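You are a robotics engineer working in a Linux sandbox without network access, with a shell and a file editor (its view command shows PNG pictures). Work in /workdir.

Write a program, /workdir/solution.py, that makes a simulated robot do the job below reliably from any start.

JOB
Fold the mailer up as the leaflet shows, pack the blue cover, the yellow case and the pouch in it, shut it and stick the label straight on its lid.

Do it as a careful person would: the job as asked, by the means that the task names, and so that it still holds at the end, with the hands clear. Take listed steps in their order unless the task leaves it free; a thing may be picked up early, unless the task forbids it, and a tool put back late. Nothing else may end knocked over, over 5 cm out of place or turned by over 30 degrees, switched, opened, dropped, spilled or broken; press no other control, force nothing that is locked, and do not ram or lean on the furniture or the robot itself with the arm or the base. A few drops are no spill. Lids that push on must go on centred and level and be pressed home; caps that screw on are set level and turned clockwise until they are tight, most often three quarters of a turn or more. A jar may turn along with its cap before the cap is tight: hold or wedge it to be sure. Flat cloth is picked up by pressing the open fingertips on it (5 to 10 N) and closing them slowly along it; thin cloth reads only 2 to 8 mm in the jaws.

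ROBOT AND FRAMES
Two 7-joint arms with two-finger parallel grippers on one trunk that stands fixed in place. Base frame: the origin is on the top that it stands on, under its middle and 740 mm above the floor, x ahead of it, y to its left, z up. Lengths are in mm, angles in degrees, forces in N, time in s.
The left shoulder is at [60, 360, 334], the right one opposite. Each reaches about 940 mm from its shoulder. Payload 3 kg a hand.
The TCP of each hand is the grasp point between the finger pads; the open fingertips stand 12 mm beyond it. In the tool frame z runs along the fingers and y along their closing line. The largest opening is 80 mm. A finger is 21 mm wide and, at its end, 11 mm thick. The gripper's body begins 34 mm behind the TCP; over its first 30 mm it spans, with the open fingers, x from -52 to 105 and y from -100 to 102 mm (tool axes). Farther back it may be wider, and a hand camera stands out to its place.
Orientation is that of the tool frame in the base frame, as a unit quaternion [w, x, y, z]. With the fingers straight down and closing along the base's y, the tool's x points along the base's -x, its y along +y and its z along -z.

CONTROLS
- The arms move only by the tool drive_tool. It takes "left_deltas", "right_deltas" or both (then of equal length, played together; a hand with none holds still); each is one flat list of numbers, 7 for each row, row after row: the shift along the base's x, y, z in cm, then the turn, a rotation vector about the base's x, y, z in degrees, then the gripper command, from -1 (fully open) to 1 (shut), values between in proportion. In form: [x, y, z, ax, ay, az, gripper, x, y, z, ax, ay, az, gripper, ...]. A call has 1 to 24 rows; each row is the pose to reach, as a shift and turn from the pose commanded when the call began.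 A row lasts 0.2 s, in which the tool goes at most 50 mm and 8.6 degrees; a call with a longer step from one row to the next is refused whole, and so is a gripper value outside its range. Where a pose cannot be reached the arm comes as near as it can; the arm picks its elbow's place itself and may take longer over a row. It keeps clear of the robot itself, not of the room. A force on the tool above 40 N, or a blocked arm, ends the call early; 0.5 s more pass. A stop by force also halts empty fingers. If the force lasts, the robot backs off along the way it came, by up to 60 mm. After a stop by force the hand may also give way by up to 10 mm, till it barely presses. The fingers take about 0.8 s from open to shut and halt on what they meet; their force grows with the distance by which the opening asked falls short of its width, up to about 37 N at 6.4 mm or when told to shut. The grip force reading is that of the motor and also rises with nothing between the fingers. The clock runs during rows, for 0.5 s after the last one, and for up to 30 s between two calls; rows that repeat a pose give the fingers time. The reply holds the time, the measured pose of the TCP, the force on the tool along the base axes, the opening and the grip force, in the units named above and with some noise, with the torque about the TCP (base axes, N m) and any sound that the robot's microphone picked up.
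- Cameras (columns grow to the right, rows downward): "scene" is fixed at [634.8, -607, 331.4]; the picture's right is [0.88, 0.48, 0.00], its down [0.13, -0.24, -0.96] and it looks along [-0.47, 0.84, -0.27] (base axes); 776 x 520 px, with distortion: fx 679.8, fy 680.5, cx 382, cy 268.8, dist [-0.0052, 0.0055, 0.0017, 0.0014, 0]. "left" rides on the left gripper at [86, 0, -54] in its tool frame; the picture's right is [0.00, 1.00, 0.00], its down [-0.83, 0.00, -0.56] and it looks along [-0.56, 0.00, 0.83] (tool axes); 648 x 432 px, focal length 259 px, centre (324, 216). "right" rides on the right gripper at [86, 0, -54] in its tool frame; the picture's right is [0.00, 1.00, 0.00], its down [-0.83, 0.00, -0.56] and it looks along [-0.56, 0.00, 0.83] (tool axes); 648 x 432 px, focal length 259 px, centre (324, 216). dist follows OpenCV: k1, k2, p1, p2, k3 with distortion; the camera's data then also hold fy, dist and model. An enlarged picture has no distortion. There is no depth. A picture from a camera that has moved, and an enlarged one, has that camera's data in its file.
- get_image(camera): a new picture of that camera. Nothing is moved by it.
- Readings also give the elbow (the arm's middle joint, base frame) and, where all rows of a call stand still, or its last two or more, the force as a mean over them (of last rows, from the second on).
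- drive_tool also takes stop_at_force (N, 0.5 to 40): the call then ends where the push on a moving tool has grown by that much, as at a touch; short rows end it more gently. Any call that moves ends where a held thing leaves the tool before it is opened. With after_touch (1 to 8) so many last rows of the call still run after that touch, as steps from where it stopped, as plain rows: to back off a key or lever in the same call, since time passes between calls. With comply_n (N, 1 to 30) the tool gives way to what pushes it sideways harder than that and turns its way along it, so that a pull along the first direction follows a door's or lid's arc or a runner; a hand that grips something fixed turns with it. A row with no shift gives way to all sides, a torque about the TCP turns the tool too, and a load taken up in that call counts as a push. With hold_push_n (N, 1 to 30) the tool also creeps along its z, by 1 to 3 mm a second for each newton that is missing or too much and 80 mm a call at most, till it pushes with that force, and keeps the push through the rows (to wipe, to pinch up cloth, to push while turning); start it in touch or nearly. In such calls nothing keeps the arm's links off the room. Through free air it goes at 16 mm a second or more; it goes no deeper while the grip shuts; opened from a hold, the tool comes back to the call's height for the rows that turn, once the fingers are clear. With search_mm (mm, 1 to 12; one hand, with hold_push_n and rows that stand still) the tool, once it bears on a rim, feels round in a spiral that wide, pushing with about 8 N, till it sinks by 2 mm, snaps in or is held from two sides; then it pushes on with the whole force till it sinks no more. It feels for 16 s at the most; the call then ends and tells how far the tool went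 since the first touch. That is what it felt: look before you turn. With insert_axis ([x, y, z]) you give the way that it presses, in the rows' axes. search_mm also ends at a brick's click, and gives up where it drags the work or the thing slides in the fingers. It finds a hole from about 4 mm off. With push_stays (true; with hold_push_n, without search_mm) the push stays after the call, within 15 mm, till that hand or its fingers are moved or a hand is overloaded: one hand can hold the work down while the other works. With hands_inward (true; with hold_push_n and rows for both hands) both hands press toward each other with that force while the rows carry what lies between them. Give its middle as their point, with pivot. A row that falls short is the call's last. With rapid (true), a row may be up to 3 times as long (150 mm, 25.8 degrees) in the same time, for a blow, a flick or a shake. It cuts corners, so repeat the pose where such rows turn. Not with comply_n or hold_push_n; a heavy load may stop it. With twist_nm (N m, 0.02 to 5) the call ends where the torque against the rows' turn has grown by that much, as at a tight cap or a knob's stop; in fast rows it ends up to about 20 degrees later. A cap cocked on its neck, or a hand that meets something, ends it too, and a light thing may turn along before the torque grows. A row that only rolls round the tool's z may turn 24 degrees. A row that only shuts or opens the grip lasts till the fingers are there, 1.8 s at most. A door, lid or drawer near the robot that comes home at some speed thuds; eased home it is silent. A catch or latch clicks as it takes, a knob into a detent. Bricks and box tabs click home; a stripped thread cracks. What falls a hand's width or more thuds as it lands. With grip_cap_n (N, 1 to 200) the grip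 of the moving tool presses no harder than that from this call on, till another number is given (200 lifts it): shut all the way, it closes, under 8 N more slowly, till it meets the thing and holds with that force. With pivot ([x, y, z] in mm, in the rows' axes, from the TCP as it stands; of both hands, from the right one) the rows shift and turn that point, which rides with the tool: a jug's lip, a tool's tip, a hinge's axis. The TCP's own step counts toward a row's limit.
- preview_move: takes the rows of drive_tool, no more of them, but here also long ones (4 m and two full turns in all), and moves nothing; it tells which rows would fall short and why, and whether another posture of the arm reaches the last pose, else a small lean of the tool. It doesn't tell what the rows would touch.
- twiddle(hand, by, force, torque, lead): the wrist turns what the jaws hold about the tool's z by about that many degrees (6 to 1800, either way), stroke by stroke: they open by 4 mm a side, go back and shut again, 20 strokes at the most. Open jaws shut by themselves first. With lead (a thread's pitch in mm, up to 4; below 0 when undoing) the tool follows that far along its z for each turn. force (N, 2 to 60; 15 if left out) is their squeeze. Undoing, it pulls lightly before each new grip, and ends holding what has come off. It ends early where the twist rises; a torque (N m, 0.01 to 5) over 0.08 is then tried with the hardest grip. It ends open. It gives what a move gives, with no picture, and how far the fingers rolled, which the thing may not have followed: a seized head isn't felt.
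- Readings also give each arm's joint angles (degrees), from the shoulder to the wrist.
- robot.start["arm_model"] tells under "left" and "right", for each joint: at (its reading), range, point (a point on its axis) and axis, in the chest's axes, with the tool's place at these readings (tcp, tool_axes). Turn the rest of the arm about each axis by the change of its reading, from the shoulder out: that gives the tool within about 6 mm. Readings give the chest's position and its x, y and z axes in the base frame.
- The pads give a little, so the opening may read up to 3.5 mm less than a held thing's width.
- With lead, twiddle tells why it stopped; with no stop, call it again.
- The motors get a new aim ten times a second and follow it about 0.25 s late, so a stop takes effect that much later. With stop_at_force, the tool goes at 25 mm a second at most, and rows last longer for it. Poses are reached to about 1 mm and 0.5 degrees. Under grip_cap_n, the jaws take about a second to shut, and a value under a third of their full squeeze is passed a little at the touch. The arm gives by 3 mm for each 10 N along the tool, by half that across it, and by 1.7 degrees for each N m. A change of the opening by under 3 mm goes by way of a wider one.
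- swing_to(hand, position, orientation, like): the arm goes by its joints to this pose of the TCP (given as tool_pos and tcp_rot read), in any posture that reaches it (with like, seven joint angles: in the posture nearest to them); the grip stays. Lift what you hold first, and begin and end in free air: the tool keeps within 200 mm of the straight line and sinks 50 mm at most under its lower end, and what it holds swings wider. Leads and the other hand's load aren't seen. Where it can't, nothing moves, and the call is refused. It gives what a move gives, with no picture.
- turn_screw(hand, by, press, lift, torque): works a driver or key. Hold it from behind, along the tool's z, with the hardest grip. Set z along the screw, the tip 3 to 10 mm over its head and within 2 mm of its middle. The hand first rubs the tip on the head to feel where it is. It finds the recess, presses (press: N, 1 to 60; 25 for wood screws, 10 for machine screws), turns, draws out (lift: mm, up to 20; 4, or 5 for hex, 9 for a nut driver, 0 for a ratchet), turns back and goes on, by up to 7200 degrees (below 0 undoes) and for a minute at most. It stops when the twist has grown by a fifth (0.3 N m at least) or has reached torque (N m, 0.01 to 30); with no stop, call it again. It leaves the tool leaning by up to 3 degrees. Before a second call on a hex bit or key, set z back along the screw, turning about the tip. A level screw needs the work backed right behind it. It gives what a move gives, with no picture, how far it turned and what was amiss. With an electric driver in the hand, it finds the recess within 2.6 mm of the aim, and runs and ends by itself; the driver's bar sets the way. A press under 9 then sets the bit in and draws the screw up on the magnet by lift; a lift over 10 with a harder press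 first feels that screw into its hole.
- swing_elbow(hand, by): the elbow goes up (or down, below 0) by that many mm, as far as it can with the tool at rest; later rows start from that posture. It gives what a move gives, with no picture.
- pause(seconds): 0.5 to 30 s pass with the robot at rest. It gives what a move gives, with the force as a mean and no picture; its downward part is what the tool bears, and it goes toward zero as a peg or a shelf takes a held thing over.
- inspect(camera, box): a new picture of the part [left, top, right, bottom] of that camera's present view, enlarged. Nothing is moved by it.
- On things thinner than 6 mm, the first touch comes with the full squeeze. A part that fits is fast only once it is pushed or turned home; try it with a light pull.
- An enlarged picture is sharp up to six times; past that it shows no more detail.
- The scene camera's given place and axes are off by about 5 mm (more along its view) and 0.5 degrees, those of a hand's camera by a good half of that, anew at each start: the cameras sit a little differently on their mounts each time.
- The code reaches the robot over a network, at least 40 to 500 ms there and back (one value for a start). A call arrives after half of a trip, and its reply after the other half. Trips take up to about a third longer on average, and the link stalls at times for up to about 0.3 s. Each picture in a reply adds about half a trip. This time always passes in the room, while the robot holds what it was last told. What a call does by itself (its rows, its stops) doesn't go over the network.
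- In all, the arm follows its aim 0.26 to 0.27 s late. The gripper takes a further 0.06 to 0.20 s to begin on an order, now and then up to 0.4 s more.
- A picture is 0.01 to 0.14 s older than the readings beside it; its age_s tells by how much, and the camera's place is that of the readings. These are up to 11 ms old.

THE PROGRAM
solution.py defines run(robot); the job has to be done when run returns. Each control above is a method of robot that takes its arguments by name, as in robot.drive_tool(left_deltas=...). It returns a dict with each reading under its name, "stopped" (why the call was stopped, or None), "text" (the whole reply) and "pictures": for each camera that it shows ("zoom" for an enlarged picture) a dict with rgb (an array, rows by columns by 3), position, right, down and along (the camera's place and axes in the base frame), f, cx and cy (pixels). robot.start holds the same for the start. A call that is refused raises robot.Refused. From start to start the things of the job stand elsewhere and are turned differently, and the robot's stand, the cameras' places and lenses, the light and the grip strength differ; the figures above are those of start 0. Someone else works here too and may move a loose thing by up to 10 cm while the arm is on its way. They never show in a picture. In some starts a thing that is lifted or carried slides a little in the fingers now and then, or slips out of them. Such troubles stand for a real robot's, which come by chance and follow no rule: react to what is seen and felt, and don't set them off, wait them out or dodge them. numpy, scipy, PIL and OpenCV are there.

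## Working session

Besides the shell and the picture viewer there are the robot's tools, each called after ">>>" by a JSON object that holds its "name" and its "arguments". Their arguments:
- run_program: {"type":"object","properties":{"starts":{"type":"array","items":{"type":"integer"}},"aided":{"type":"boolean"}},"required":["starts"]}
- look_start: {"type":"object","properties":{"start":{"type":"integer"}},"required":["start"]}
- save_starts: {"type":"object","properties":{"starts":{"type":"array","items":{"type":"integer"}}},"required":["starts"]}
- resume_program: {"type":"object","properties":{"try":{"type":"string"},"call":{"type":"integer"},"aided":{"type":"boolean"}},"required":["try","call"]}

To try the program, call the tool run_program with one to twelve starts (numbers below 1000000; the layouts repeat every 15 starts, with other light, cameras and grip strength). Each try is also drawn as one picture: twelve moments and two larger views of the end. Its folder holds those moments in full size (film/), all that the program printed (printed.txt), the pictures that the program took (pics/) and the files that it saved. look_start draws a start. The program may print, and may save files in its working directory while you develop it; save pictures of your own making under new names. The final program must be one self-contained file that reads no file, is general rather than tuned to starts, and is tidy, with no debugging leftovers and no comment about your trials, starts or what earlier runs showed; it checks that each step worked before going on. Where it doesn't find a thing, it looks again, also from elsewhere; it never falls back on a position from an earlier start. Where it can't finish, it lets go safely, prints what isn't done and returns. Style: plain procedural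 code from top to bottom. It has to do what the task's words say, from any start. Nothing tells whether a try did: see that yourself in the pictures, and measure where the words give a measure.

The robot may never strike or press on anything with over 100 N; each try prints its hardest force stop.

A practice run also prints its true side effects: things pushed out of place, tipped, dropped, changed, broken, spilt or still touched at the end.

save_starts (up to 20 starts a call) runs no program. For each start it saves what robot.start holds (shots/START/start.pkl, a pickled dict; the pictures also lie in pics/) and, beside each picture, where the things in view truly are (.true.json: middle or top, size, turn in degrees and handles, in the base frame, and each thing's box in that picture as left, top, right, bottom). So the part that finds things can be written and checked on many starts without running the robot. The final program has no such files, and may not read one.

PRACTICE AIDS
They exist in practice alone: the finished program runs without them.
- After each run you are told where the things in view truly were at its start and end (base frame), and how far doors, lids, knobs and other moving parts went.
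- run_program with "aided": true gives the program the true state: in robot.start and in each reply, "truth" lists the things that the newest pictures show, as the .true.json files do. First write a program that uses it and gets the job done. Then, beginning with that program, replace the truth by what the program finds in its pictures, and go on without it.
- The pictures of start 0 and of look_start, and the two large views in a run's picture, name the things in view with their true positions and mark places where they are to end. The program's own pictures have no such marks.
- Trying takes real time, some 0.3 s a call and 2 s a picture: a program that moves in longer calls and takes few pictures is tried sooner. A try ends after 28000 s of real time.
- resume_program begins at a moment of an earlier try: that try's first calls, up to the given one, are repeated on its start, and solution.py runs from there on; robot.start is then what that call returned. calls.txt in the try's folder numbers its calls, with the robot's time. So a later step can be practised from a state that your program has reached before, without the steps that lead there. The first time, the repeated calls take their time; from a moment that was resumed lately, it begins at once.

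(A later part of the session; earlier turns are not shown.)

```bash
cd /workdir; sed -n 900,1320p main.py
```

```text
    move(hand, [leading(crease + 175 * out + 110 * UP, 40), leading(crease + 155 * out + 20 * UP, low_pitch)])
    move(hand, [leading(crease + 150 * out - 23 * UP, low_pitch)], speed=20)
    move(hand, [lift(-10)], speed=10)
    move(hand, [lift(angle) for angle in range(-4, 105, 6)], speed=14)
    box.update({name + ' wall': 90, name + ' rim': 85, name + ' lining': 95})
    move(hand, [astride(45, 55, 50)], speed=6, spin=4)
    move(hand, [astride(40, 72, 50), astride(34, 84, 50), astride(27, 90, 42, 3)], speed=6, spin=4)
    move(hand, [astride(27, 90, opening, 2) for opening in (36, 30, 25)])


def latch_wall(side):
    """With the fingers astride the wall, squeeze it and press on its rim till both tabs click home."""
    hand = HELPER[side]
    o, X, _ = box_axes()
    out = side * X
    move(hand, [jaws(25, 8)], hold_push_n=12, may_bump=True)
    centring = 105 - (aim[hand][0] - o) @ out
    for _ in range(10):
        move(hand, [(aim[hand][0] + centring * out, None, 5, 8)], hold_push_n=6, may_bump=True)
        centring = 0.25 * out @ reading(hand, 'wrist_force')
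        move(hand, [(aim[hand][0] + centring * out, None, 9, 2), jaws(9, 12)], hold_push_n=28, may_bump=True)
        centring = 0.2 * out @ reading(hand, 'wrist_force')
        if link['clicks'] >= 2:
            break
    move(hand, [(aim[hand][0] + centring * out, None, 9, 12)], hold_push_n=30, may_bump=True)
    place = aim[hand][0]
    move(hand, [(place + 10 * UP, None, 30, 4), (place + 80 * UP,), (place + 50 * out + 190 * UP,)])
    expect(link['clicks'] >= 2, 'the tabs did not click home')


def fold_wall(side):
    hand, name = HELPER[side], SIDE[side]
    move(hand, [(side_view(side, 280)[0] + 100 * side * box_axes()[1],)])
    if box[name + ' wall'] or link['holder'] != HOLDER[side]:
        present(side)
    roll_wall(side)
    slide([HOLDER[side], hand], [near_edge(40, 245, 95) if side < 0 else near_edge(85, 160, 58)])
    latch_wall(side)
    box.update({'back': 84, name + ' front ear': 90, name + ' back ear': 90})
    look_at_mailer(hand)
    box['front'] = 84


def fold_wing(side):
    hand, name = HELPER[side], SIDE[side] + ' wing'
    hold_front(HOLDER[side], 30 if side < 0 else 80)
    slide([HOLDER[side]], [near_edge(25, 200, 80), near_edge(15, 250, 112)] if side < 0 else [near_edge(40, 140, 48)])
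    bear_down(HOLDER[side])
    swing(hand, side_view(side, 210), SIDE_POSTURE[side])
    look_at_mailer(hand, ['lid', name])
    out = side * box_axes()[1]
    at = hook(on_lid(lid_angle(), 48) + 98 * out, out, slope(lid_angle()), slope(lid_angle() + 90), 10)
    move(hand, [at(100, 20, 40)])
    move(hand, [at(75, 20), at(40, 20), SETTLE], speed=20)
    move(hand, [at(40, -12), at(35, -28), at(22, -40), at(0, -38), at(-20, -35)], speed=8)
    move(hand, [jaws(12, 4)])
    wait(6)
    move(hand, [jaws(40), at(20, -35), at(75, -35, 30)], speed=15)
    move(hand, [side_view(side, 210)])
    box[name] = 90
    look_at_mailer(hand, ['lid', name])
    expect(box[name] > 70, 'the wing has sprung back')


# ---------------------------------------------------------------- packing

def box_view():
    o, X, Y = box_axes()
    return o + 40 * X - 70 * Y + 220 * UP, tool(-UP, X)


def place_box():
    """Set the box down with its front toward the tray."""
    park('right')
    hold_front('left', 30)
    detour = [pose for pose in (near_edge(40, 190, 60), near_edge(45, 165, 20)) if pose[2] < box['yaw']]
    slide(['left'], detour + [near_edge(45, 125, -5)])
    withdraw('left', rise=60)
    move('left', [box_view()])
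    look_at_mailer('left', ['lid'])
    expect(abs(wrapped(box['yaw'] + 5)) < 10, 'the box did not follow')


def is_packed(name):
    """Whether an item lies inside the box, below its rim."""
    o, X, Y = box_axes()
    pose = find_item(photo('left'), name, box['x'], box['y'], 11 + ITEM_HEIGHT * list(ITEMS).index(name), 70)
    if not pose:
        return False
    corners = item_slabs(name, pose)[0] - o
    return abs(corners @ X).max() < 108 and abs(corners @ Y).max() < 66 and corners[:, 2].max() < 62


def seek(name):
    """Look for an item over the tray, then toward the box and over it."""
    x, y, _ = room['tray']
    for x, y, z in [(x, y, 220), (x + 60, y + 60, 260), (box['x'] - 40, box['y'] - 90, 280), (x + 90, y - 70, 260)]:
        move('left', [(vec(x + 20, y + 40, z), upright(60), 70)])
        pose = find_item(photo('left'), name, x, y, 14, 160)
        if pose:
            return pose
    raise RuntimeError(f'the {name} is not in sight')


def item_grip(name, pose):
    """Waypoints over an item and on it, as near to square and central as the arm reaches with room to spare."""
    o, X, Y = box_axes()
    middle = vec(pose['x'], pose['y'], max(pose['z'], 8) + 10)
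    if pose['z'] < 17:
        middle[2] = 24 if gap_to(middle[None], *room['tray'], 220, 240) < 20 else 18
    by_box = gap_to(middle[None], box['x'], box['y'], box['yaw'], 280, 180) < 0
    yaw = 60 + wrapped(pose['yaw'] - 60, 180)
    grips = [(8, 0), (22, 0), (45, 0), (22, 15), (22, -15), (22, 24), (22, -24), (22, 32), (22, -32)]
    for spare, (along, twist), way in product((5, 0), grips, (yaw, yaw + 180)):
        spot = middle + min(along, ITEMS[name][0] / 2 - 20) * heading(way)
        rotation = turn(X, 15 * by_box) @ upright(way + twist)
        grip = [(spot - height * rotation[:, 2], rotation) for height in (85, 0)]
        if reachable('left', [(place - vec(spare, spare, 0), rotation) for place, _ in grip]):
            return grip
    raise RuntimeError(f'the {name} is out of reach')


def pick(name):
    """Find an item, look again from close above it, and grip it."""
    pose = seek(name)
    for _ in range(4):
        above, on = item_grip(name, pose)
        move('left', [(vec(*above[0][:2], max(above[0][2], 170)), above[1]), above, SETTLE])
        near = find_item(photo('left'), name, pose['x'], pose['y'], 14, 110)
        expect(near, f'the {name} has gone from its place')
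        moved, pose = np.hypot(near['x'] - pose['x'], near['y'] - pose['y']), near
        if moved < 12:
            break
    above, on = item_grip(name, pose)
    move('left', [(on[0] - 30 * on[1][:, 2], on[1]), SETTLE])
    expect(not move('left', [on], speed=5, stop_at_force=8), f'a finger met something beside the {name}')
    move('left', [jaws(0, 4)])
    expect(-6 < reading('left', 'width') - ITEMS[name][1] < 14, f'the {name} is not between the fingers')
    shift('left', 30 * UP, speed=15, holder='left')
    move('left', [(vec(*on[0][:2], max(130, on[0][2] + 70)),)], holder='left')


def put_in(name):
    """Stack the held item in the middle of the box, with the hand leaning clear of the lid."""
    o, X, Y = box_axes()
    move('left', [(o - 165 * Y + 160 * UP, tool(-UP, X))], holder='left')
    look_at_mailer('left')
    o, X, Y = box_axes()
    leaning = turn(X, 15) @ tool(-UP, X)
    down = leaning[:, 2]
    spot = o - 9 * Y + max(47, 31 + list(ITEMS).index(name) * ITEM_HEIGHT) * UP
    move('left', [(spot - 90 * down, leaning), SETTLE], holder='left')
    held = find_item_in_hand(photo('left'), name)
    expect(held, f'the {name} does not show in the hand')
    spot = spot - held['x'] * X - max(held['z'] - 10, 0) * down
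    move('left', [(spot - 50 * down,), SETTLE], speed=15, holder='left')
    move('left', [(spot,)], speed=5, stop_at_force=10, holder='left')
    expect(np.linalg.norm(aim['left'][0] - spot) < 20, f'the {name} caught on the box')
    move('left', [jaws(reading('left', 'width') + 7, 4), (spot - 90 * down,)], speed=20)


def pack(name):
    for _ in range(4):
        if not carrying('left'):
            move('left', [box_view()])
            look_at_mailer('left', ['lid'])
            if box['y'] > 165 or abs(wrapped(box['yaw'] + 5)) > 12:
                place_box()
            if is_packed(name):
                return
            pick(name)
        put_in(name)
    raise RuntimeError(f'the {name} does not lie in the box')


# ---------------------------------------------------------------- the lid

def look_at_lid():
    o, X, Y = box_axes()
    move('right', [(o - 60 * X - 60 * Y + 290 * UP, tool(-UP, -X), 50)])
    look_at_mailer('right', ['lid', 'tuck'])


def crease_tuck():
    """Pinch the tuck flap by its tip, fold it forward and carry the lid forward with it."""
    park('left')
    move('right', [(vec(480, -120, 330), upright(180), 50)])
    look_at_lid()
    X, rest, start = box_axes()[1], lid_angle(), box['tuck']

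    def at(lid, tuck, back=0):
        flap = slope(lid - tuck)
        return on_lid(lid, 114.5) + (46 + back) * flap, tool(-flap, -X)

    move('right', [(at(rest, start, 70)[0], at(rest, start + 12)[1]), SETTLE])
    move('right', [(at(rest, start)[0],), SETTLE], speed=15)
    move('right', [(*at(rest, start + 12), 0, 5)])
    pinch('right')
    move('right', [at(rest, tuck) for tuck in np.linspace(start + 12, rest - 3, 16)[1:]], speed=20, holder='right')
    wait(4)
    move('right', [at(lid, lid - np.interp(lid, [64, rest], [8, 3])) for lid in np.linspace(rest, 64, 10)[1:]], speed=10)
    wait(4)
    move('right', [at(72, 58), at(80, 60), jaws(50, 4), at(80, 60, 50)], speed=15)
    shift('right', 80 * UP - 30 * box_axes()[2])
    box.update(back=90, lid=8, tuck=60)
    look_at_lid()
    expect(box['tuck'] > 40, 'the tuck flap has sprung back')


def shut_lid():
    """With the left hand behind the back wall, guide the tuck flap in and push the lid down."""
    look_at_lid()
    o, X, Y = box_axes()
    backing = tool(-Y * cos(24) - UP * sin(24), UP)

    def behind(gap):
        return tips(o + 33 * X + (66.5 + gap) * Y + 55 * UP - 10.5 * backing[:, 0], backing, 80)

    def guiding(lid, tuck, pitch=90, off=0):
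        place = on_lid(lid, 114.5) - 15 * X + 28 * slope(lid - tuck) + (1.5 + off) * slope(lid - tuck + 90)
        return tips(place + 27.5 * slope(pitch + 90), tool(-slope(pitch), -X), 55)

    def pushing(lid, opening=80, rows=None):
        place = on_lid(lid, 68) - 15 * X + 1.5 * slope(lid + 90) - opening / 2 * Y
        return tips(place, tool(-UP, -X), opening, rows)

    swing('left', (behind(100)[0] + 100 * X + 50 * UP, backing), [-37, 19, 33, 165, 84, 50, 0])
    move('left', [behind(50), behind(10), SETTLE])
    move('left', [behind(-1), SETTLE], speed=5)
    lid, tuck = lid_angle(), box['tuck']
    if lid > 19:
        move('right', [guiding(lid, tuck, off=60), guiding(lid, tuck, off=8), SETTLE])
        path = [(68, 76, 90), (55, 92, 90), (42, 100, 90), (30, 102, 88), (24, 101, 83), (19, 99, 77)]
        path = np.array([(lid, tuck, 90)] + [stage for stage in path if stage[0] < lid], float)
        stages = [stage for pair in zip(path, path[1:]) for stage in np.linspace(*pair, 5)[1:]]
        expect(not move('right', [guiding(*stage) for stage in stages], speed=8, stop_at_force=20), 'the lid caught')
        move('right', [pushing(17, 55, 4), pushing(15, 80, 4)])
    else:
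        move('right', [pushing(50), pushing(25)])
    move('right', [pushing(10), pushing(5)], speed=3)
    move('right', [pushing(0), pushing(-3)], speed=2, stop_at_force=12)
    wait(4)
    shift('right', 60 * UP, speed=8)
    move('left', [behind(50), (behind(90)[0] + 100 * X + 80 * UP,)])
    move('right', [(o - 110 * X + 170 * UP,)])
    box.update(lid=92, tuck=87)
    look_at_mailer('right', ['lid'])
    expect(lid_angle() < 10, 'the lid does not stay shut')
    box['lid'] = 92


# ---------------------------------------------------------------- the label

def label_grip(middle, toward, pitch, back=0, rise=0):
    """Waypoint with the fingertips 14 mm inside the label's free edge."""
    rotation = tool(-toward * cos(pitch) - UP * sin(pitch), np.cross(UP, toward))
    return tips(middle + (31 + back) * toward + rise * UP, rotation)[:2]


def take_label():
    """Pinch the label by the edge that juts out of the feeder and peel it off."""
    park('right')
    x, y, yaw = room['label']
    move('left', [jaws(30, 1)])
    swing('left', label_grip(vec(x, y, LABEL_HEIGHT), heading(yaw), 30, 90, 110), [-60, 28, 22, 131, -30, 85, -92])
    x, y, yaw = look('left', 'label', find_label, x, y, 120)
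    move('left', [label_grip(vec(x, y, LABEL_HEIGHT), heading(yaw), 30, 45, 30)])
    x, y, yaw = room['label'] = look('left', 'label', find_label, x, y, 110)
    middle, toward = vec(x, y, LABEL_HEIGHT + 1), heading(yaw)
    move('left', [label_grip(middle, toward, 30, 40), SETTLE])
    move('left', [label_grip(middle, toward, 30), SETTLE], speed=10)
    move('left', [(*label_grip(middle, toward, 30, 0, 6), 0, 5)])
    move('left', [label_grip(middle, toward, 30, 5, 15), label_grip(middle, toward, 30, 20, 45)], speed=4)
    move('left', [label_grip(middle, toward, 30, 60, 90)], speed=10)
    expect(not fit_label(photo('left'), [{'x': x, 'y': y, 'yaw': yaw}], LABEL_HEIGHT), 'the label is still on the feeder')
    link['holder'] = 'left'


def label_spot():
    o, X, Y = box_axes()
    return o + LABEL_PLACE[0] * X + LABEL_PLACE[1] * Y + 63.5 * UP


def lay_label():
    """Roll the label onto the lid; the upper finger then pins it while the lower one pulls off its glue."""
    x = room['edge']
    move('left', [label_grip(vec(x + 50, 350, 200), heading(-20), 38), label_grip(vec(x + 30, 150, 200), heading(-70), 38),
                  label_grip(label_spot(), -box_axes()[2], 38, 15, 110), SETTLE], speed=25, spin=6)
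    look_at_mailer('left')
    spot, toward = label_spot(), -box_axes()[2]
    move('left', [label_grip(spot, toward, 34, -19, 62), SETTLE], speed=10)
    move('left', [label_grip(spot, toward, 34, *stage) for stage in [(-18, 48), (-10, 37), (-5, 24), (-2, 13)]]
         + [jaws(0, 4)], speed=4)
    link['holder'] = None
    move('left', [label_grip(spot, toward, *stage) for stage in np.linspace((34, -2, 13), (96, -16, 19), 13)[1:]])
    move('left', [(*label_grip(spot, toward, 96, -25, 17), 18, 4)])
    touch('left', -UP, 24, 3)
    place = aim['left'][0]
    move('left', [jaws(18, 3)] + [(place + (opening - 18) / 2 * toward, None, opening, 1) for opening in range(24, 81, 7)]
         + [SETTLE], hold_push_n=5)
    shift('left', 60 * UP, speed=10)


def press_label():
    """Press the label down all over and see that it sits straight."""
    move('left', [(*box_view(), 0)])
    look_at_mailer('left')
    x, y, yaw = look('left', 'label', find_label_on_lid)
    along, across = heading(yaw), heading(yaw + 90)
    for a, b in [(0, 0), (-32, -22), (-32, 22), (0, 22), (0, -22), (32, -22), (32, 22), (34, 0)]:
        spot = vec(x, y, LID_HEIGHT) + a * along + b * across
        move('left', [tips(spot + 30 * UP, tool(-UP, across)), tips(spot + 8 * UP, tool(-UP, across)), SETTLE])
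        touch('left', -UP, 18, 6, speed=1.2)
        shift('left', 25 * UP)


def push_in():
    """Slide the parcel back until all of it stands on the table."""
    move('left', [(*box_view(), 70)])
    look_at_mailer('left')
    o, X, _ = box_axes()
    way = max(box['x'] + 120 - room['edge'], 0)
    move('left', [(o + 140 * X + 150 * UP,), (o + 140 * X + 45 * UP,), SETTLE])
    expect(not move('left', [(o + (120 - way) * X + 45 * UP,)], speed=5, stop_at_force=12), 'the parcel met something')
    move('left', [(o + (140 - way) * X + 50 * UP,), (o + (140 - way) * X + 150 * UP,)])
    box.update(x=o[0] - way * X[0], y=o[1] - way * X[1])


def final_check():
    move('left', [box_view()])
    look_at_mailer('left')
    x, y, yaw = look('left', 'label', find_label_on_lid)
    park('left')
    expect(np.linalg.norm((vec(x, y, 0) - label_spot())[:2]) < 15 and abs(wrapped(yaw + 90 - box['yaw'])) < 6,
           'the label is askew')


# ---------------------------------------------------------------- the job

STEPS = [
    ('look over the table', survey),
    ('turn the blank', turn_blank),
    ('raise the back wall', raise_back_wall),
    ('raise the front wall', raise_front_wall),
    ('fold the left ears in', fold_ears, -1),
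    ('roll the left wall in', fold_wall, -1),
    ('fold the right ears in', fold_ears, 1),
    ('roll the right wall in', fold_wall, 1),
    ('fold the right wing', fold_wing, 1),
    ('fold the left wing', fold_wing, -1),
    ('set the box down for packing', place_box),
    ('pack the blue cover', pack, 'blue cover'),
    ('pack the yellow case', pack, 'yellow case'),
    ('pack the pouch', pack, 'pouch'),
    ('fold the tuck flap', crease_tuck),
    ('shut the lid', shut_lid),
    ('take the label', take_label),
    ('lay the label on the lid', lay_label),
    ('press the label down', press_label),
    ('slide the parcel back from the edge', push_in),
    ('see that the label sits straight', final_check),
]


def back_off(hand):
    """Get a hand clear of the work; it keeps what it carries."""
    try:
        if carrying(hand):
            shift(hand, max(160 - aim[hand][0][2], 10) * UP, speed=15)
        else:
            withdraw(hand, np.clip(aim[hand][2] + 25, 40, 80), 60, max(140 - aim[hand][0][2], 20))
    except (RuntimeError, link['robot'].Refused) as trouble:
        print(f'The {hand} hand could not back off: {trouble}.')


def let_go():
    """Set down whatever is carried, on the tray, and take both hands away."""
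    try:
        if carrying('left'):
            move('left', [(vec(*room['tray'][:2], 130), upright(60)), (vec(*room['tray'][:2], 70),)])
            shift('left', -50 * UP, speed=4, stop_at_force=4)
            withdraw('left', 70)
        for hand in ('left', 'right'):
            back_off(hand)
        park('left')
        park('right')
    except (RuntimeError, link['robot'].Refused) as trouble:
        print(f'The hands could not be cleared: {trouble}.')


def attempt(title, step, *details):
    """Run a step, up to four times; tells whether it worked."""
    for _ in range(4):
        try:
            step(*details)
            return True
        except (RuntimeError, link['robot'].Refused) as trouble:
            print(f'Could not {title}: {trouble}.')
            if link['mover'] != link['holder']:
                back_off(link['mover'])
    return False


def begin(robot):
    link.update(robot=robot, reply=robot.start, clicks=0, mover='left', holder=None)
    for hand in ('left', 'right'):
        aim[hand] = (*measured(hand), reading(hand, 'width'))
        mount.update({(hand, part): 0.0 for part in range(6)})
    box.update({name: 0.0 for name in PANELS if name != 'base'})


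def run(robot):
    begin(robot)
    for index, step in enumerate(STEPS):
        if not attempt(*step):
            let_go()
            print('Not done:', '; '.join(title for title, *_ in STEPS[index:]) + '.')
            return
    print('The mailer is folded, packed, shut and labelled.')
```

```bash
cd /workdir; cat b.sh; ls runs | tail -5; ls runs/068* | head -30; X='^#   seen|heard click|^# done|NOTSEEN.*(find_item|fit_label)|OFF.*rbe|OFF.*lbe|preview' ./b.sh 068 | cut -c1-260 | head -120
```

```text
#!/bin/bash
# b.sh try : brief log (notes and anomalies)
for d in /workdir/runs/$1*; do echo "== $(basename $d)"; grep -E '^#|!' $d/log.txt | grep -Ev "${X:-^#   seen|heard click|^# done}" | cut -c1-${C:-220}; done
068_start42
068_start43
068_start44
068_start49
068_start52
runs/068_start32:
calls.txt
film
film.png
log.txt
look_003.pkl
look_006.pkl
look_012.pkl
look_015.pkl
look_018.pkl
look_021.pkl
look_028.pkl
look_034.pkl
look_042.pkl
look_058.pkl
look_063.pkl
look_075.pkl
look_085.pkl
look_100.pkl
look_123.pkl
look_128.pkl
look_137.pkl
look_152.pkl
look_169.pkl
look_173.pkl
look_182.pkl
look_188.pkl
look_195.pkl
look_204.pkl
look_212.pkl
== 068_start32
#  OFF [75]  seen 0.3s mailer x380.5(-3.5) y251.9(-1.1) yaw111.4(+0.4) f48.2(-2.4)
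== 068_start34
#  JUMP 40 [28]  seen 1.4s mailer x308.5(+0.5) y239.5(+0.5) yaw81.1(+0.1)
# REFUSED swing_to pinch_corner:750 it found no way there; nothing moved
[68 t150] pinch_corner:750 |L 336,419,94 F0,0,-0 w29.8 !REACH q-24,20,0,140,-163,-33,56 left hand out of reach, approached as far as the arm can: row 2 (row 2: joint 5, 6 at its end (1 is at the shoulder); sh   M373,338,
# PRINT Could not raise the front wall: the hand cannot reach its place.
[69 t152] back_off:1270 |L 335,419,96 F-0,0,-0 w54.7 !REACH q-23,19,0,140,-164,-33,56 left hand out of reach, approached as far as the arm can: row 4 (row 4: joint 5, 6 at its end (1 is at the shoulder); sh   M373,338,-1
# PRINT The left hand could not back off: the hand cannot reach its place.
== 068_start35
== 068_start37
#  JUMP 25 [28]  seen 1.7s mailer x280.3(-0.7) y234.9(-0.1) yaw102.9(-0.1)
== 068_start38
[157 t344] latch_wall:918 |L 346,228,34 F5,10,6 w12.4 |r F-4,-8,5 !STOP stopped in row 2 (left hand): the force on the tool passed its limit at 40 N (the readings are from after the stop); the commanded pose is now the m
== 068_start40
== 068_start41
== 068_start42
#  OFF [358]  seen 0.4s mailer x300.6(-1.4) y114.8(+1.8) yaw-3.5(+0.5) l87.1(-8.1)
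== 068_start43
# PRINT Could not pack the yellow case: a finger met something beside the yellow case.
== 068_start44
# PRINT Could not pack the pouch: the left hand lost its grip.
#  OFF [408]  seen 0.3s mailer x303.2(+1.2) y99.4(+3.4) yaw-9.6(+0.4)
== 068_start49
#  JUMP 40 [28]  seen 1.1s mailer x306.0(-0.0) y238.3(-0.7) yaw81.8(-0.2)
#  JUMP 16 [386]  seen 0.2s mailer x353.4(-0.6) y93.9(+1.9) yaw-7.9(+0.1)
== 068_start52
#  JUMP 26 [28]  seen 1.2s mailer x282.1(+1.1) y235.4(+0.4) yaw102.9(-0.1)
```

```bash
cd /workdir; grep -nE '^\[(5[5-9]|6[0-9]|7[0-9]|8[0-9]) |^#' runs/068_start34/log.txt | sed -n 1,60p | cut -c1-330; echo; grep -nE '^\[(5[8-9]|6[0-9]|7[0-5]) ' runs/068_start49/log.txt | cut -c1-250
```

```text
15:#   seen 5.6s blank x219.0(-0.0) y200.6(+0.6) yaw58.5(-0.5)
16:#   seen 1.9s tray [ 240. -180.   87.] true [ 242. -182.    6.] y-93 t0
17:#   seen 1.1s label [248.8 559.9  14.9] true [248. 559.  75.] y105 t0
18:#   seen 0.0s edge 400.0 true 
19:# done survey from 0 t29 M219,200,59 
22:#   seen 0.1s mailer x218.9(-0.1) y200.5(+0.5) yaw58.5(-0.5)
29:#  JUMP 40 [28]  seen 1.4s mailer x308.5(+0.5) y239.5(+0.5) yaw81.1(+0.1)
36:#   seen 0.1s mailer x323.1(+0.1) y240.9(+0.9) yaw85.2(-0.8)
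42:#   seen 0.1s mailer x323.2(+0.2) y241.0(+1.0) yaw85.3(-0.7)
50:#   seen 0.1s mailer x372.7(+0.7) y335.7(+0.7) yaw180.2(+0.2)
51:# done turn_blank from 19 t96 M372,335,-180 
56:[55 t111] raise_back_wall:802 swing |l F-0,8,24 |R 438,13,110 F0,0,0 w0.0 q38,20,-2,132,78,44,67   M372,334,-180 
57:[56 t113] raise_back_wall:803 |l F1,5,24 |R 438,13,-8 F1,-1,0 w0.0   M372,334,-180 
58:[57 t116] raise_back_wall:804 |l F1,8,23 |R 442,41,27 F4,-12,1 w0.0   M373,335,-179 b3 l6 t2 
59:[58 t121] raise_back_wall:806 |l F0,3,26 |R 406,284,220 F0,-1,0 w0.0   M371,334,180 b80 l21 t2 
60:[59 t124] raise_back_wall:807 |l F-2,3,25 |R 361,265,53 F1,-3,2 w0.0   M371,333,180 b97 l8 
61:[60 t128] raise_back_wall:808 |l F-0,8,24 |R 364,307,47 F-1,-17,13 w0.0   M373,337,-178 b139 l-29 lbe-8 rbe-8 
62:[61 t138] raise_back_wall:809 pause |l F-0,8,24 |r F1,-15,11   M373,339,-178 b140 l-31 lbe-10 rbe-10 
63:[62 t141] raise_back_wall:810 |l F0,8,24 |R 361,143,52 F0,1,-1 w0.0   M373,338,-178 b78 l-14 
64:[63 t143] raise_back_wall:811 |l F-0,8,24 |R 373,74,202 F0,-0,-0 w0.0   M373,338,-178 b78 l-14 
65:[64 t145] raise_back_wall:812 |L 323,409,86 F-1,-1,0 w59.6   M373,338,-178 b78 l-14 
67:#   seen 0.6s mailer x373.7(+0.7) y339.6(+1.6) yaw181.9(-0.1) b78.3(-0.2) l-13.7(+0.3)
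68:# done raise_back_wall from 50 t145 M373,338,-178 b78 l-14 
69:[67 t148] pinch_corner:749 |L 322,411,91 F0,0,-0 w29.8   M373,338,-178 b78 l-14 
70:# REFUSED swing_to pinch_corner:750 it found no way there; nothing moved
71:[68 t150] pinch_corner:750 |L 336,419,94 F0,0,-0 w29.8 !REACH q-24,20,0,140,-163,-33,56 left hand out of reach, approached as far as the arm can: row 2 (row 2: joint 5, 6 at its end (1 is at the shoulder); sh   M373,338,-178 b78 l-14 
72:# PRINT Could not raise the front wall: the hand cannot reach its place.
73:[69 t152] back_off:1270 |L 335,419,96 F-0,0,-0 w54.7 !REACH q-23,19,0,140,-164,-33,56 left hand out of reach, approached as far as the arm can: row 4 (row 4: joint 5, 6 at its end (1 is at the shoulder); sh   M373,338,-178 b78 l-14 
74:# PRINT The left hand could not back off: the hand cannot reach its place.
75:[70 t153] pinch_corner:749 |L 335,419,96 F0,0,0 w29.6   M373,338,-178 b78 l-14 
76:[71 t159] pinch_corner:750 swing |L 468,490,121 F0,-1,-0 w29.6 q0,51,-34,95,33,120,-92   M373,338,-178 b78 l-14 
77:[72 t160] pinch_corner:751 |L 467,490,1 F0,0,-1 w29.6   M373,338,-178 b78 l-14 
79:#   seen 0.1s mailer x373.7(+0.7) y339.6(+1.6) yaw182.0(-0.0)
80:[75 t164] pinch_corner:754 |L 465,457,2 F-0,-0,0 w29.6   M373,338,-178 b78 l-14 
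81:[76 t166] pinch_corner:755 |L 465,456,2 F-0,0,0 w2.6   M373,338,-178 b78 l-14 
82:[77 t168] raise_front_wall:822 |R 461,-169,260 F0,-0,-0 w0.0   M373,338,-178 b78 l-14 
83:[78 t173] raise_front_wall:823 |L 467,402,57 F0,1,2 w2.6   M373,337,-178 f87 b75 l-13 
84:[79 t180] slide:635 |L 496,196,56 F-1,-1,2 w2.6   M398,253,118 tilt1 f89 b75 l-13 
85:[80 t181] slide:635 |L 476,186,56 F2,-1,1 w2.6   M383,253,112 f89 b74 l-13 
86:[81 t184] raise_front_wall:826 |L 508,199,43 F0,-0,1 w2.6   M385,254,111 tilt1 f50 b73 l-13 
87:[82 t186] raise_front_wall:827 |L 543,175,72 F0,0,0 w39.9   M385,254,111 f50 b72 l-13 
88:[83 t188] raise_front_wall:828 |L 516,303,97 F-1,0,-0 w39.9   M385,254,111 f50 b72 l-13 
89:[84 t190] hold_front:656 |L 473,394,130 F0,-0,0 w29.9   M385,254,111 f50 b72 l-13 
91:#   seen 0.5s mailer x385.0(-0.0) y254.4(+0.4) yaw111.0(-0.0) f50.6(+0.3)
92:[87 t194] hold_front:659 |L 460,382,69 F-0,-0,-0 w29.9   M385,254,111 f50 b72 l-13 
93:[88 t196] hold_front:660 |L 438,363,39 F-0,0,-0 w29.9   M385,254,111 f50 b72 l-13 
94:[89 t198] hold_front:661 |L 439,361,39 F0,-0,0 w2.8   M385,254,111 f50 b72 l-13 
96:# done raise_front_wall from 66 t201 M385,256,111 f88 b72 l-13 
101:#   seen 1.2s mailer x395.9(-0.1) y256.7(+1.7) yaw117.8(-0.2) b72.3(?) l-11.7(?) lfe-0.1(-0.3) lbe0.3(+1.2)
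116:#   seen 1.3s mailer x395.0(-1.0) y257.5(+1.5) yaw117.7(-0.3) b77.9(-0.5) lfe86.0(-0.5) lbe86.0(+5.9)
117:# done fold_ears-1 from 90 t253 M396,256,118 f89 b78 lfe86 lbe80 
143:#   seen 2.1s mailer x359.9(+0.9) y244.5(+0.5) yaw95.0(+0.0)
144:# done fold_wall-1 from 110 t318 M359,244,95 f88 b83 lw89 lr83 
149:#   seen 0.1s mailer x357.8(-1.2) y245.3(+1.3) yaw94.9(-1.1)
158:#   seen 1.1s mailer x354.3(+1.3) y139.8(+0.8) yaw55.3(+0.3) b83.4(-0.5) l-14.1(?) rfe0.0(-0.1) rbe-0.2(+0.6)
173:#   seen 1.2s mailer x354.0(+1.0) y139.8(+0.8) yaw55.0(+0.0) b85.0(-0.3) rfe86.0(+0.5) rbe86.0(+6.6)
174:# done fold_ears1 from 136 t394 M353,139,55 f83 b85 lfe89 lbe89 lw89 lr83 ll96 rfe85 rbe79 
191:#   seen 0.3s mailer x314.5(+0.5) y160.3(+1.3) yaw57.6(-0.4)
192:# done fold_wall1 from 165 t436 M314,159,58 f83 b85 l-15 lfe89 lbe89 lw89 lr83 ll96 rfe89 rw89 rr84 
197:#   seen 1.1s mailer x361.1(+1.1) y139.6(+0.6) yaw48.6(-0.4) l-13.8(+1.7) rwg-0.2(+0.8)

59:[58 t112] raise_back_wall:806 |l F-1,6,25 |R 402,282,220 F1,-2,1 w0.0   M368,332,179 b79 l22 t3 
60:[59 t116] raise_back_wall:807 |l F-1,5,26 |R 358,264,55 F1,-2,2 w0.0   M368,332,179 b97 l8 
61:[60 t119] raise_back_wall:808 |l F-1,8,23 |R 361,305,46 F1,-20,12 w0.0   M370,336,-179 b139 l-30 lbe-7 rbe-7 
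62:[61 t128] raise_back_wall:809 pause |l F-1,10,24 |r F2,-16,12   M370,337,-178 b139 l-32 lbe-10 rbe-10 
63:[62 t132] raise_back_wall:810 |l F-1,10,25 |R 359,144,52 F0,-0,0 w0.0   M370,337,-178 b78 l-14 
64:[63 t134] raise_back_wall:811 |l F-1,9,24 |R 371,72,198 F1,0,0 w0.0   M370,336,-178 b78 l-14 
65:[64 t135] raise_back_wall:812 |L 319,406,87 F-0,-0,-0 w59.6   M370,336,-178 b78 l-14 
69:[67 t138] pinch_corner:749 |L 319,409,91 F-0,-1,0 w29.5   M370,336,-178 b78 l-14 
70:[68 t143] pinch_corner:750 swing |L 465,486,122 F-0,0,0 w29.5 q1,50,-34,97,33,120,-93   M370,336,-178 l-14 
71:[69 t145] pinch_corner:751 |L 468,486,0 F-0,0,-0 w29.5   M370,336,-178 l-14 
74:[72 t148] pinch_corner:754 |L 462,450,2 F-0,-0,0 w29.5   M369,335,-178 b77 l-14 
75:[73 t150] pinch_corner:755 |L 462,450,2 F0,-0,-0 w2.8   M369,335,-178 b77 l-14 
76:[74 t152] raise_front_wall:822 |R 457,-167,259 F0,-1,0 w0.0   M369,336,-179 b76 l-14 
77:[75 t156] raise_front_wall:823 |L 461,397,58 F1,-0,2 w2.8   M367,334,-178 tilt1 f87 b74 l-14 
```

View /workdir/runs/068_start34/film.png

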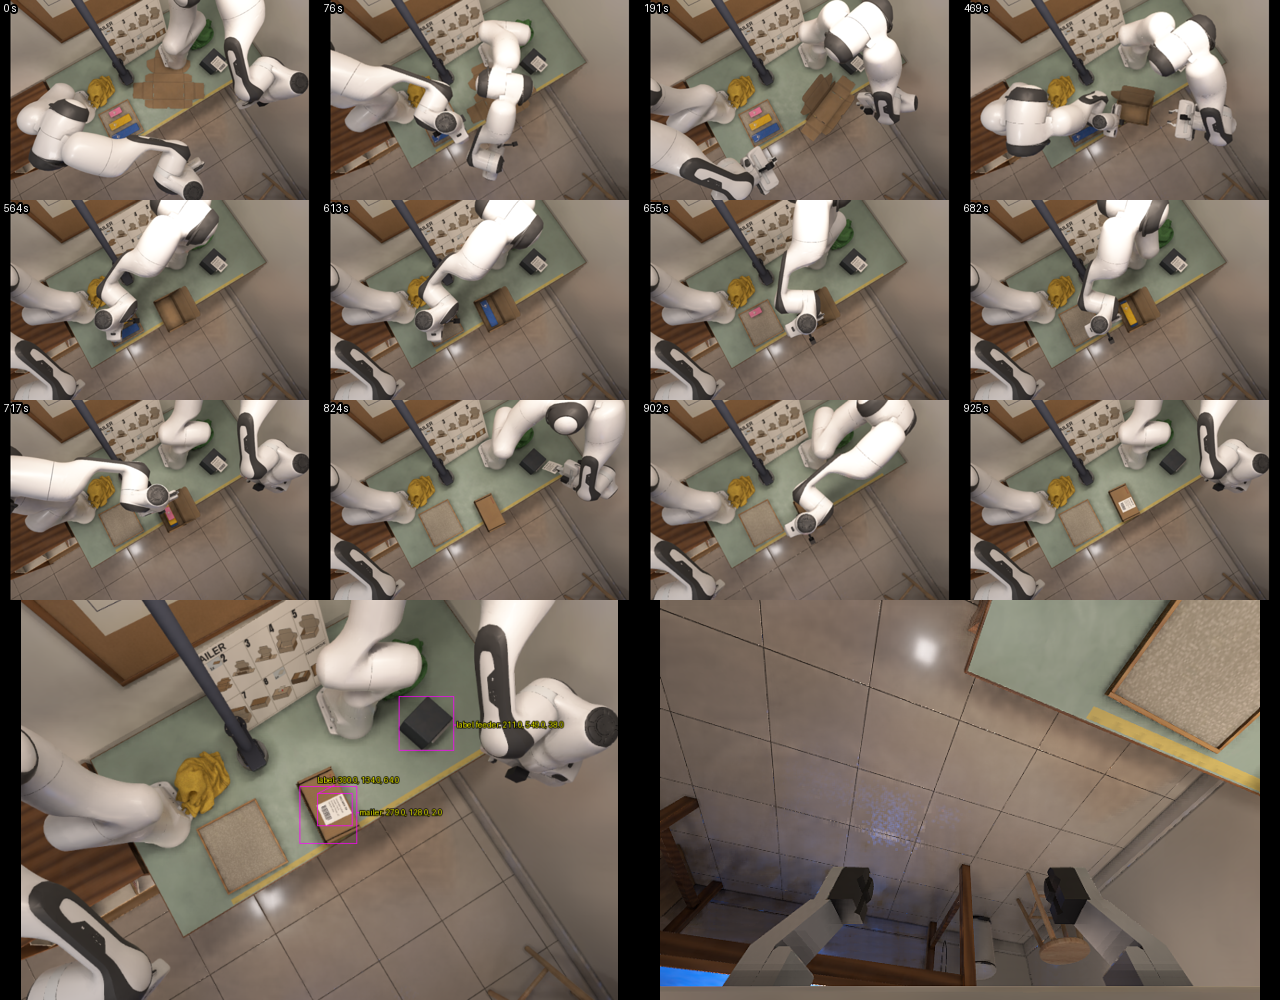

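```bash
cd /workdir; grep -h 'REFUSED' runs/06[4-8]*/log.txt | cut -c1-120 | sort | uniq -c | sort -rn; echo; grep -nE '^\[(15[2-9]|16[0-5]) ' runs/068_start38/log.txt | cut -c1-250; echo; grep -B12 -A25 'PRINT Could not pack' runs/068_start43/log.txt | cut -c1-220
```

```text
      2 # REFUSED swing_to pinch_corner:739 it found no way there; nothing moved
      1 # REFUSED swing_to pinch_corner:750 it found no way there; nothing moved
      1 # REFUSED swing_to let_go:1269 it found no way there; nothing moved
      1 # REFUSED drive_tool latch_wall:915 row 1 steps farther than a row can; nothing moved

158:[152 t336] roll_wall:906 |L 383,197,41 F-1,-1,0 w42.6   M303,143,55 f84 lfe89 lw89 lr81 ll98 rfe89 rbe89 rw90 rr88 rl49 
159:[153 t338] roll_wall:907 |L 387,202,40 F1,-2,-0 w24.8 (left tool)   M303,142,55 f84 lfe89 lw89 lr81 ll98 rfe89 rbe89 rw89 rr89 rl68 
160:[154 t339] roll_wall:907 |L 388,203,40 F-2,-1,0 w24.8   M303,142,55 f84 lfe89 lw89 lr81 ll98 rfe89 rbe89 rw89 rr89 rl68 
161:[155 t341] slide:635 |L 345,226,42 F-0,-2,-1 w24.7 |R 272,57,48 F1,3,0 w2.8   M263,161,57 f84 lfe89 lw89 lr81 ll98 rfe89 rbe89 rw88 rr89 rl69 
162:[156 t343] latch_wall:915 |L 344,225,32 F-2,-1,8 w24.2   M263,160,58 f84 lfe89 lw89 lr81 ll98 rfe89 rbe89 rw89 rr89 rl73 
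163:[157 t344] latch_wall:918 |L 346,228,34 F5,10,6 w12.4 |r F-4,-8,5 !STOP stopped in row 2 (left hand): the force on the tool passed its limit at 40 N (the readings are from after the stop); the commanded pose is now the measured one   M262,159,58 
164:[158 t348] latch_wall:920 |L 346,228,31 F-2,-0,28 w10.8 |r F-2,-5,1   M262,159,58 f83 lfe89 lw89 lr81 ll98 rfe89 rbe89 rw89 rr69 rl107 
165:[159 t350] latch_wall:918 |L 346,229,32 F3,6,9 w9.0 |r F-2,-4,0   M261,159,58 f83 lfe89 lw89 lr81 ll98 rfe89 rbe89 rw90 rr75 rl105 
166:[160 t354] latch_wall:920 |L 347,229,30 F-2,1,29 w9.8 !heard click, click   M262,159,58 f83 lfe89 lw89 lr81 ll98 rfe89 rbe89 rw89 rr83 rl96 
167:[161 t357] latch_wall:924 |L 347,229,30 F-2,3,30 w10.0   M262,159,58 f83 lfe89 lw89 lr81 ll98 rfe89 rbe89 rw89 rr84 rl96 
168:[162 t360] latch_wall:926 |L 374,270,214 F0,0,-0 w29.8   M262,160,57 f83 b85 lfe89 lbe89 lw89 lr81 ll98 rr84 
172:[165 t363] slide:635 |R 301,36,48 F-1,-2,2 w2.8   M308,140,48 f83 b85 lfe89 lbe89 lw89 lr81 ll98 rr84 

[241] look left pack:1065   M306,123,-6 f83 l-15 lwg89 rfe89 rbe89 rwg91 rw89 rr86 rl93
#   seen 2.7s mailer x306.2(+0.2) y123.3(+0.3) yaw-5.4(+0.6) l-15.1(+0.1)
[243] look left is_packed:986   M306,123,-6 f83 l-15 lwg89 rfe89 rbe89 rwg91 rw89 rr86 rl93
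#  NOTSEEN [243] 1.1s find_item ('yellow case',) [ 184. -166.   14.] y82 t0
[245 t517] seek:997 |L 199,-125,221 F-1,0,0 w70.0   M306,123,-6 f83 lfe89 lbe89 lwg89 lw89 lr81 ll98 rfe89  blu(-1,-4,11 y1 t0)
[246] look left seek:998   M306,123,-6 f83 lfe89 lwg89 lw89 lr81 ll98 rfe89 rr86
#   seen 1.8s item yellow case x184.9 y-165.7 z13.8 yaw81.8 tilt-0.1 match0.9 true [ 184. -166.   14.] y82 t0
[249 t522] pick:1027 |L 186,-157,109 F-0,-0,-1 w70.0   M306,123,-6 f83 lfe89 lwg89 lw89 lr81 ll98 rfe89 rr86  blu(-1,-4,11 y1 t0)
[250] look left pick:1028   M306,123,-6 f83 lfe89 lwg89 lw89 lr81 ll98 rfe89 rr86
#   seen 1.3s item yellow case x184.6 y-165.9 z13.6 yaw81.8 tilt-0.2 match1.0 true [ 184. -166.   14.] y82 t0
[253 t525] pick:1034 |L 186,-158,54 F0,-0,-1 w70.0   M306,123,-6 f83 lfe89 lw89 lr81 ll98 rfe89 rr86 rl93  blu(-1,-4,11 y1 t0)
[254 t527] pick:1035 |L 185,-158,34 F-0,0,1 w70.0 touch   M306,123,-6 f83 lfe89 lw89 lr81 ll98 rfe89 rr86 rl93  blu(-1,-4,11 y1 t0)
# PRINT Could not pack the yellow case: a finger met something beside the yellow case.
[255 t530] back_off:1270 |L 186,-157,200 F-1,-0,1 w79.7   M306,123,-6 f83 lfe89 lwg89 lw89 lr81 ll98 rfe89 rr86  blu(-1,-4,11 y1 t0)
[256 t532] pack:1064 |L 340,49,220 F-0,1,-0 w79.7   M306,123,-6 f83 l-15 lwg89 rfe89 rbe89 rwg91 rw89 rr86 rl93  blu(-1,-4,11 y1 t0)
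[257] look left pack:1065   M306,123,-6 f83 l-15 lwg89 rfe89 rbe89 rwg91 rw89 rr86 rl93
#   seen 2.7s mailer x307.2(+1.2) y123.0(+0.0) yaw-5.5(+0.5) l-20.4(-5.2)
[259] look left is_packed:986   M306,123,-6 f83 l-15 lwg89 rfe89 rbe89 rwg91 rw89 rr86 rl93
#  NOTSEEN [259] 1.3s find_item ('yellow case',) [ 118. -158.   14.] y81 t0
[261 t540] seek:997 |L 200,-125,220 F0,0,-0 w70.0   M306,123,-6 f83 lfe89 lbe89 lwg89 lw89 lr81 ll98 rfe89  blu(-1,-4,11 y1 t0)
[262] look left seek:998   M306,123,-6 f83 lfe89 lwg89 lw89 lr81 ll98 rfe89 rr86
#   seen 1.2s item yellow case x118.1 y-158.0 z13.9 yaw80.7 tilt-0.1 match0.9 true [ 118. -158.   14.] y81 t0
[265 t544] pick:1027 |L 119,-150,108 F0,-0,-0 w70.0   M306,123,-6 f83 b84 lfe89 lwg89 lw89 lr81 ll98 rfe89  blu(-1,-4,11 y1 t0)
[266] look left pick:1028   M306,123,-6 f83 b84 lfe89 lwg89 lw89 lr81 ll98 rfe89
#   seen 1.3s item yellow case x118.3 y-157.9 z13.8 yaw81.0 tilt-0.2 match1.0 true [ 118. -158.   14.] y81 t0
[269 t548] pick:1034 |L 119,-149,54 F0,-1,-0 w70.0   M306,123,-6 f83 b84 lfe89 lwg89 lw89 lr81 ll98 rfe89  blu(-1,-4,11 y1 t0)
[270 t550] pick:1035 |L 120,-151,24 F0,0,-1 w70.0   M306,123,-6 f83 b84 lfe89 lwg89 lw89 lr81 ll98 rfe89  blu(-1,-4,11 y1 t0)
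[271 t551] pick:1036 |L 120,-151,24 F0,0,-0 w48.8   M306,123,-6 f83 b84 lfe89 lwg89 lw89 lr81 ll98 rfe89  blu(-1,-4,11 y1 t0)
[272 t552] pick:1038 |L 120,-150,54 F0,0,-1 w48.8   M306,123,-6 f83 b84 lfe89 lwg89 lw89 lr81 ll98 rfe89  blu(-1,-4,11 y1 t0)
[273 t554] pick:1039 |L 119,-150,130 F-1,-0,-0 w48.8   M306,123,-6 f83 lfe89 lwg89 lw89 lr81 ll98 rfe89 rr86  blu(-1,-4,11 y1 t0)
[274 t556] put_in:1045 |L 292,-42,161 F0,-0,-1 w48.8   M306,123,-6 f83 lfe89 lw89 lr81 ll98 rfe89 rw89 rr86 rl93  blu(-1,-4,11 y1 t0)
[275] look left put_in:1046   M306,123,-6 f83 lfe89 lw89 lr81 ll98 rfe89 rw89 rr86 rl93
#   seen 0.3s mailer x306.5(+0.5) y123.1(+0.1) yaw-5.4(+0.6)
[277 t559] put_in:1051 |L 304,91,133 F-0,1,-0 w48.8   M306,123,-6 f83 b84 l-15 lfe89 lwg89 lr81 rfe89 rwg91 rr86 rl93  blu(-1,-4,11 y1 t0) yel(-6,-30,124 y1 t15)
[278] look left put_in:1052   M306,123,-6 f83 b84 l-15 lfe89 lwg89 lr81 rfe89 rwg91 rr86 rl93
#   seen 0.7s item_in_hand yellow case x-7.0 y0.7 z9.7 yaw-0.1 tilt0.3 match1.0 true [-7.4 -0.1  9.2]
[280 t562] put_in:1055 |L 312,100,95 F0,0,-1 w48.8   M306,123,-6 f83 b84 l-15 lr81 ll98 rfe89 rwg91 rw89 rr86 rl93  blu(-1,-4,11 y1 t0) yel(0,-20,86 y0 t15)
[281 t565] put_in:1056 |L 312,113,48 F0,0,2 w48.8   M306,123,-5 f83 b84 lfe89 lr81 ll98 rfe89 rbe89 rw89 rr86 rl93  blu(-1,-4,11 y0 t0) yel(-0,-6,38 y-1 t15)
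```

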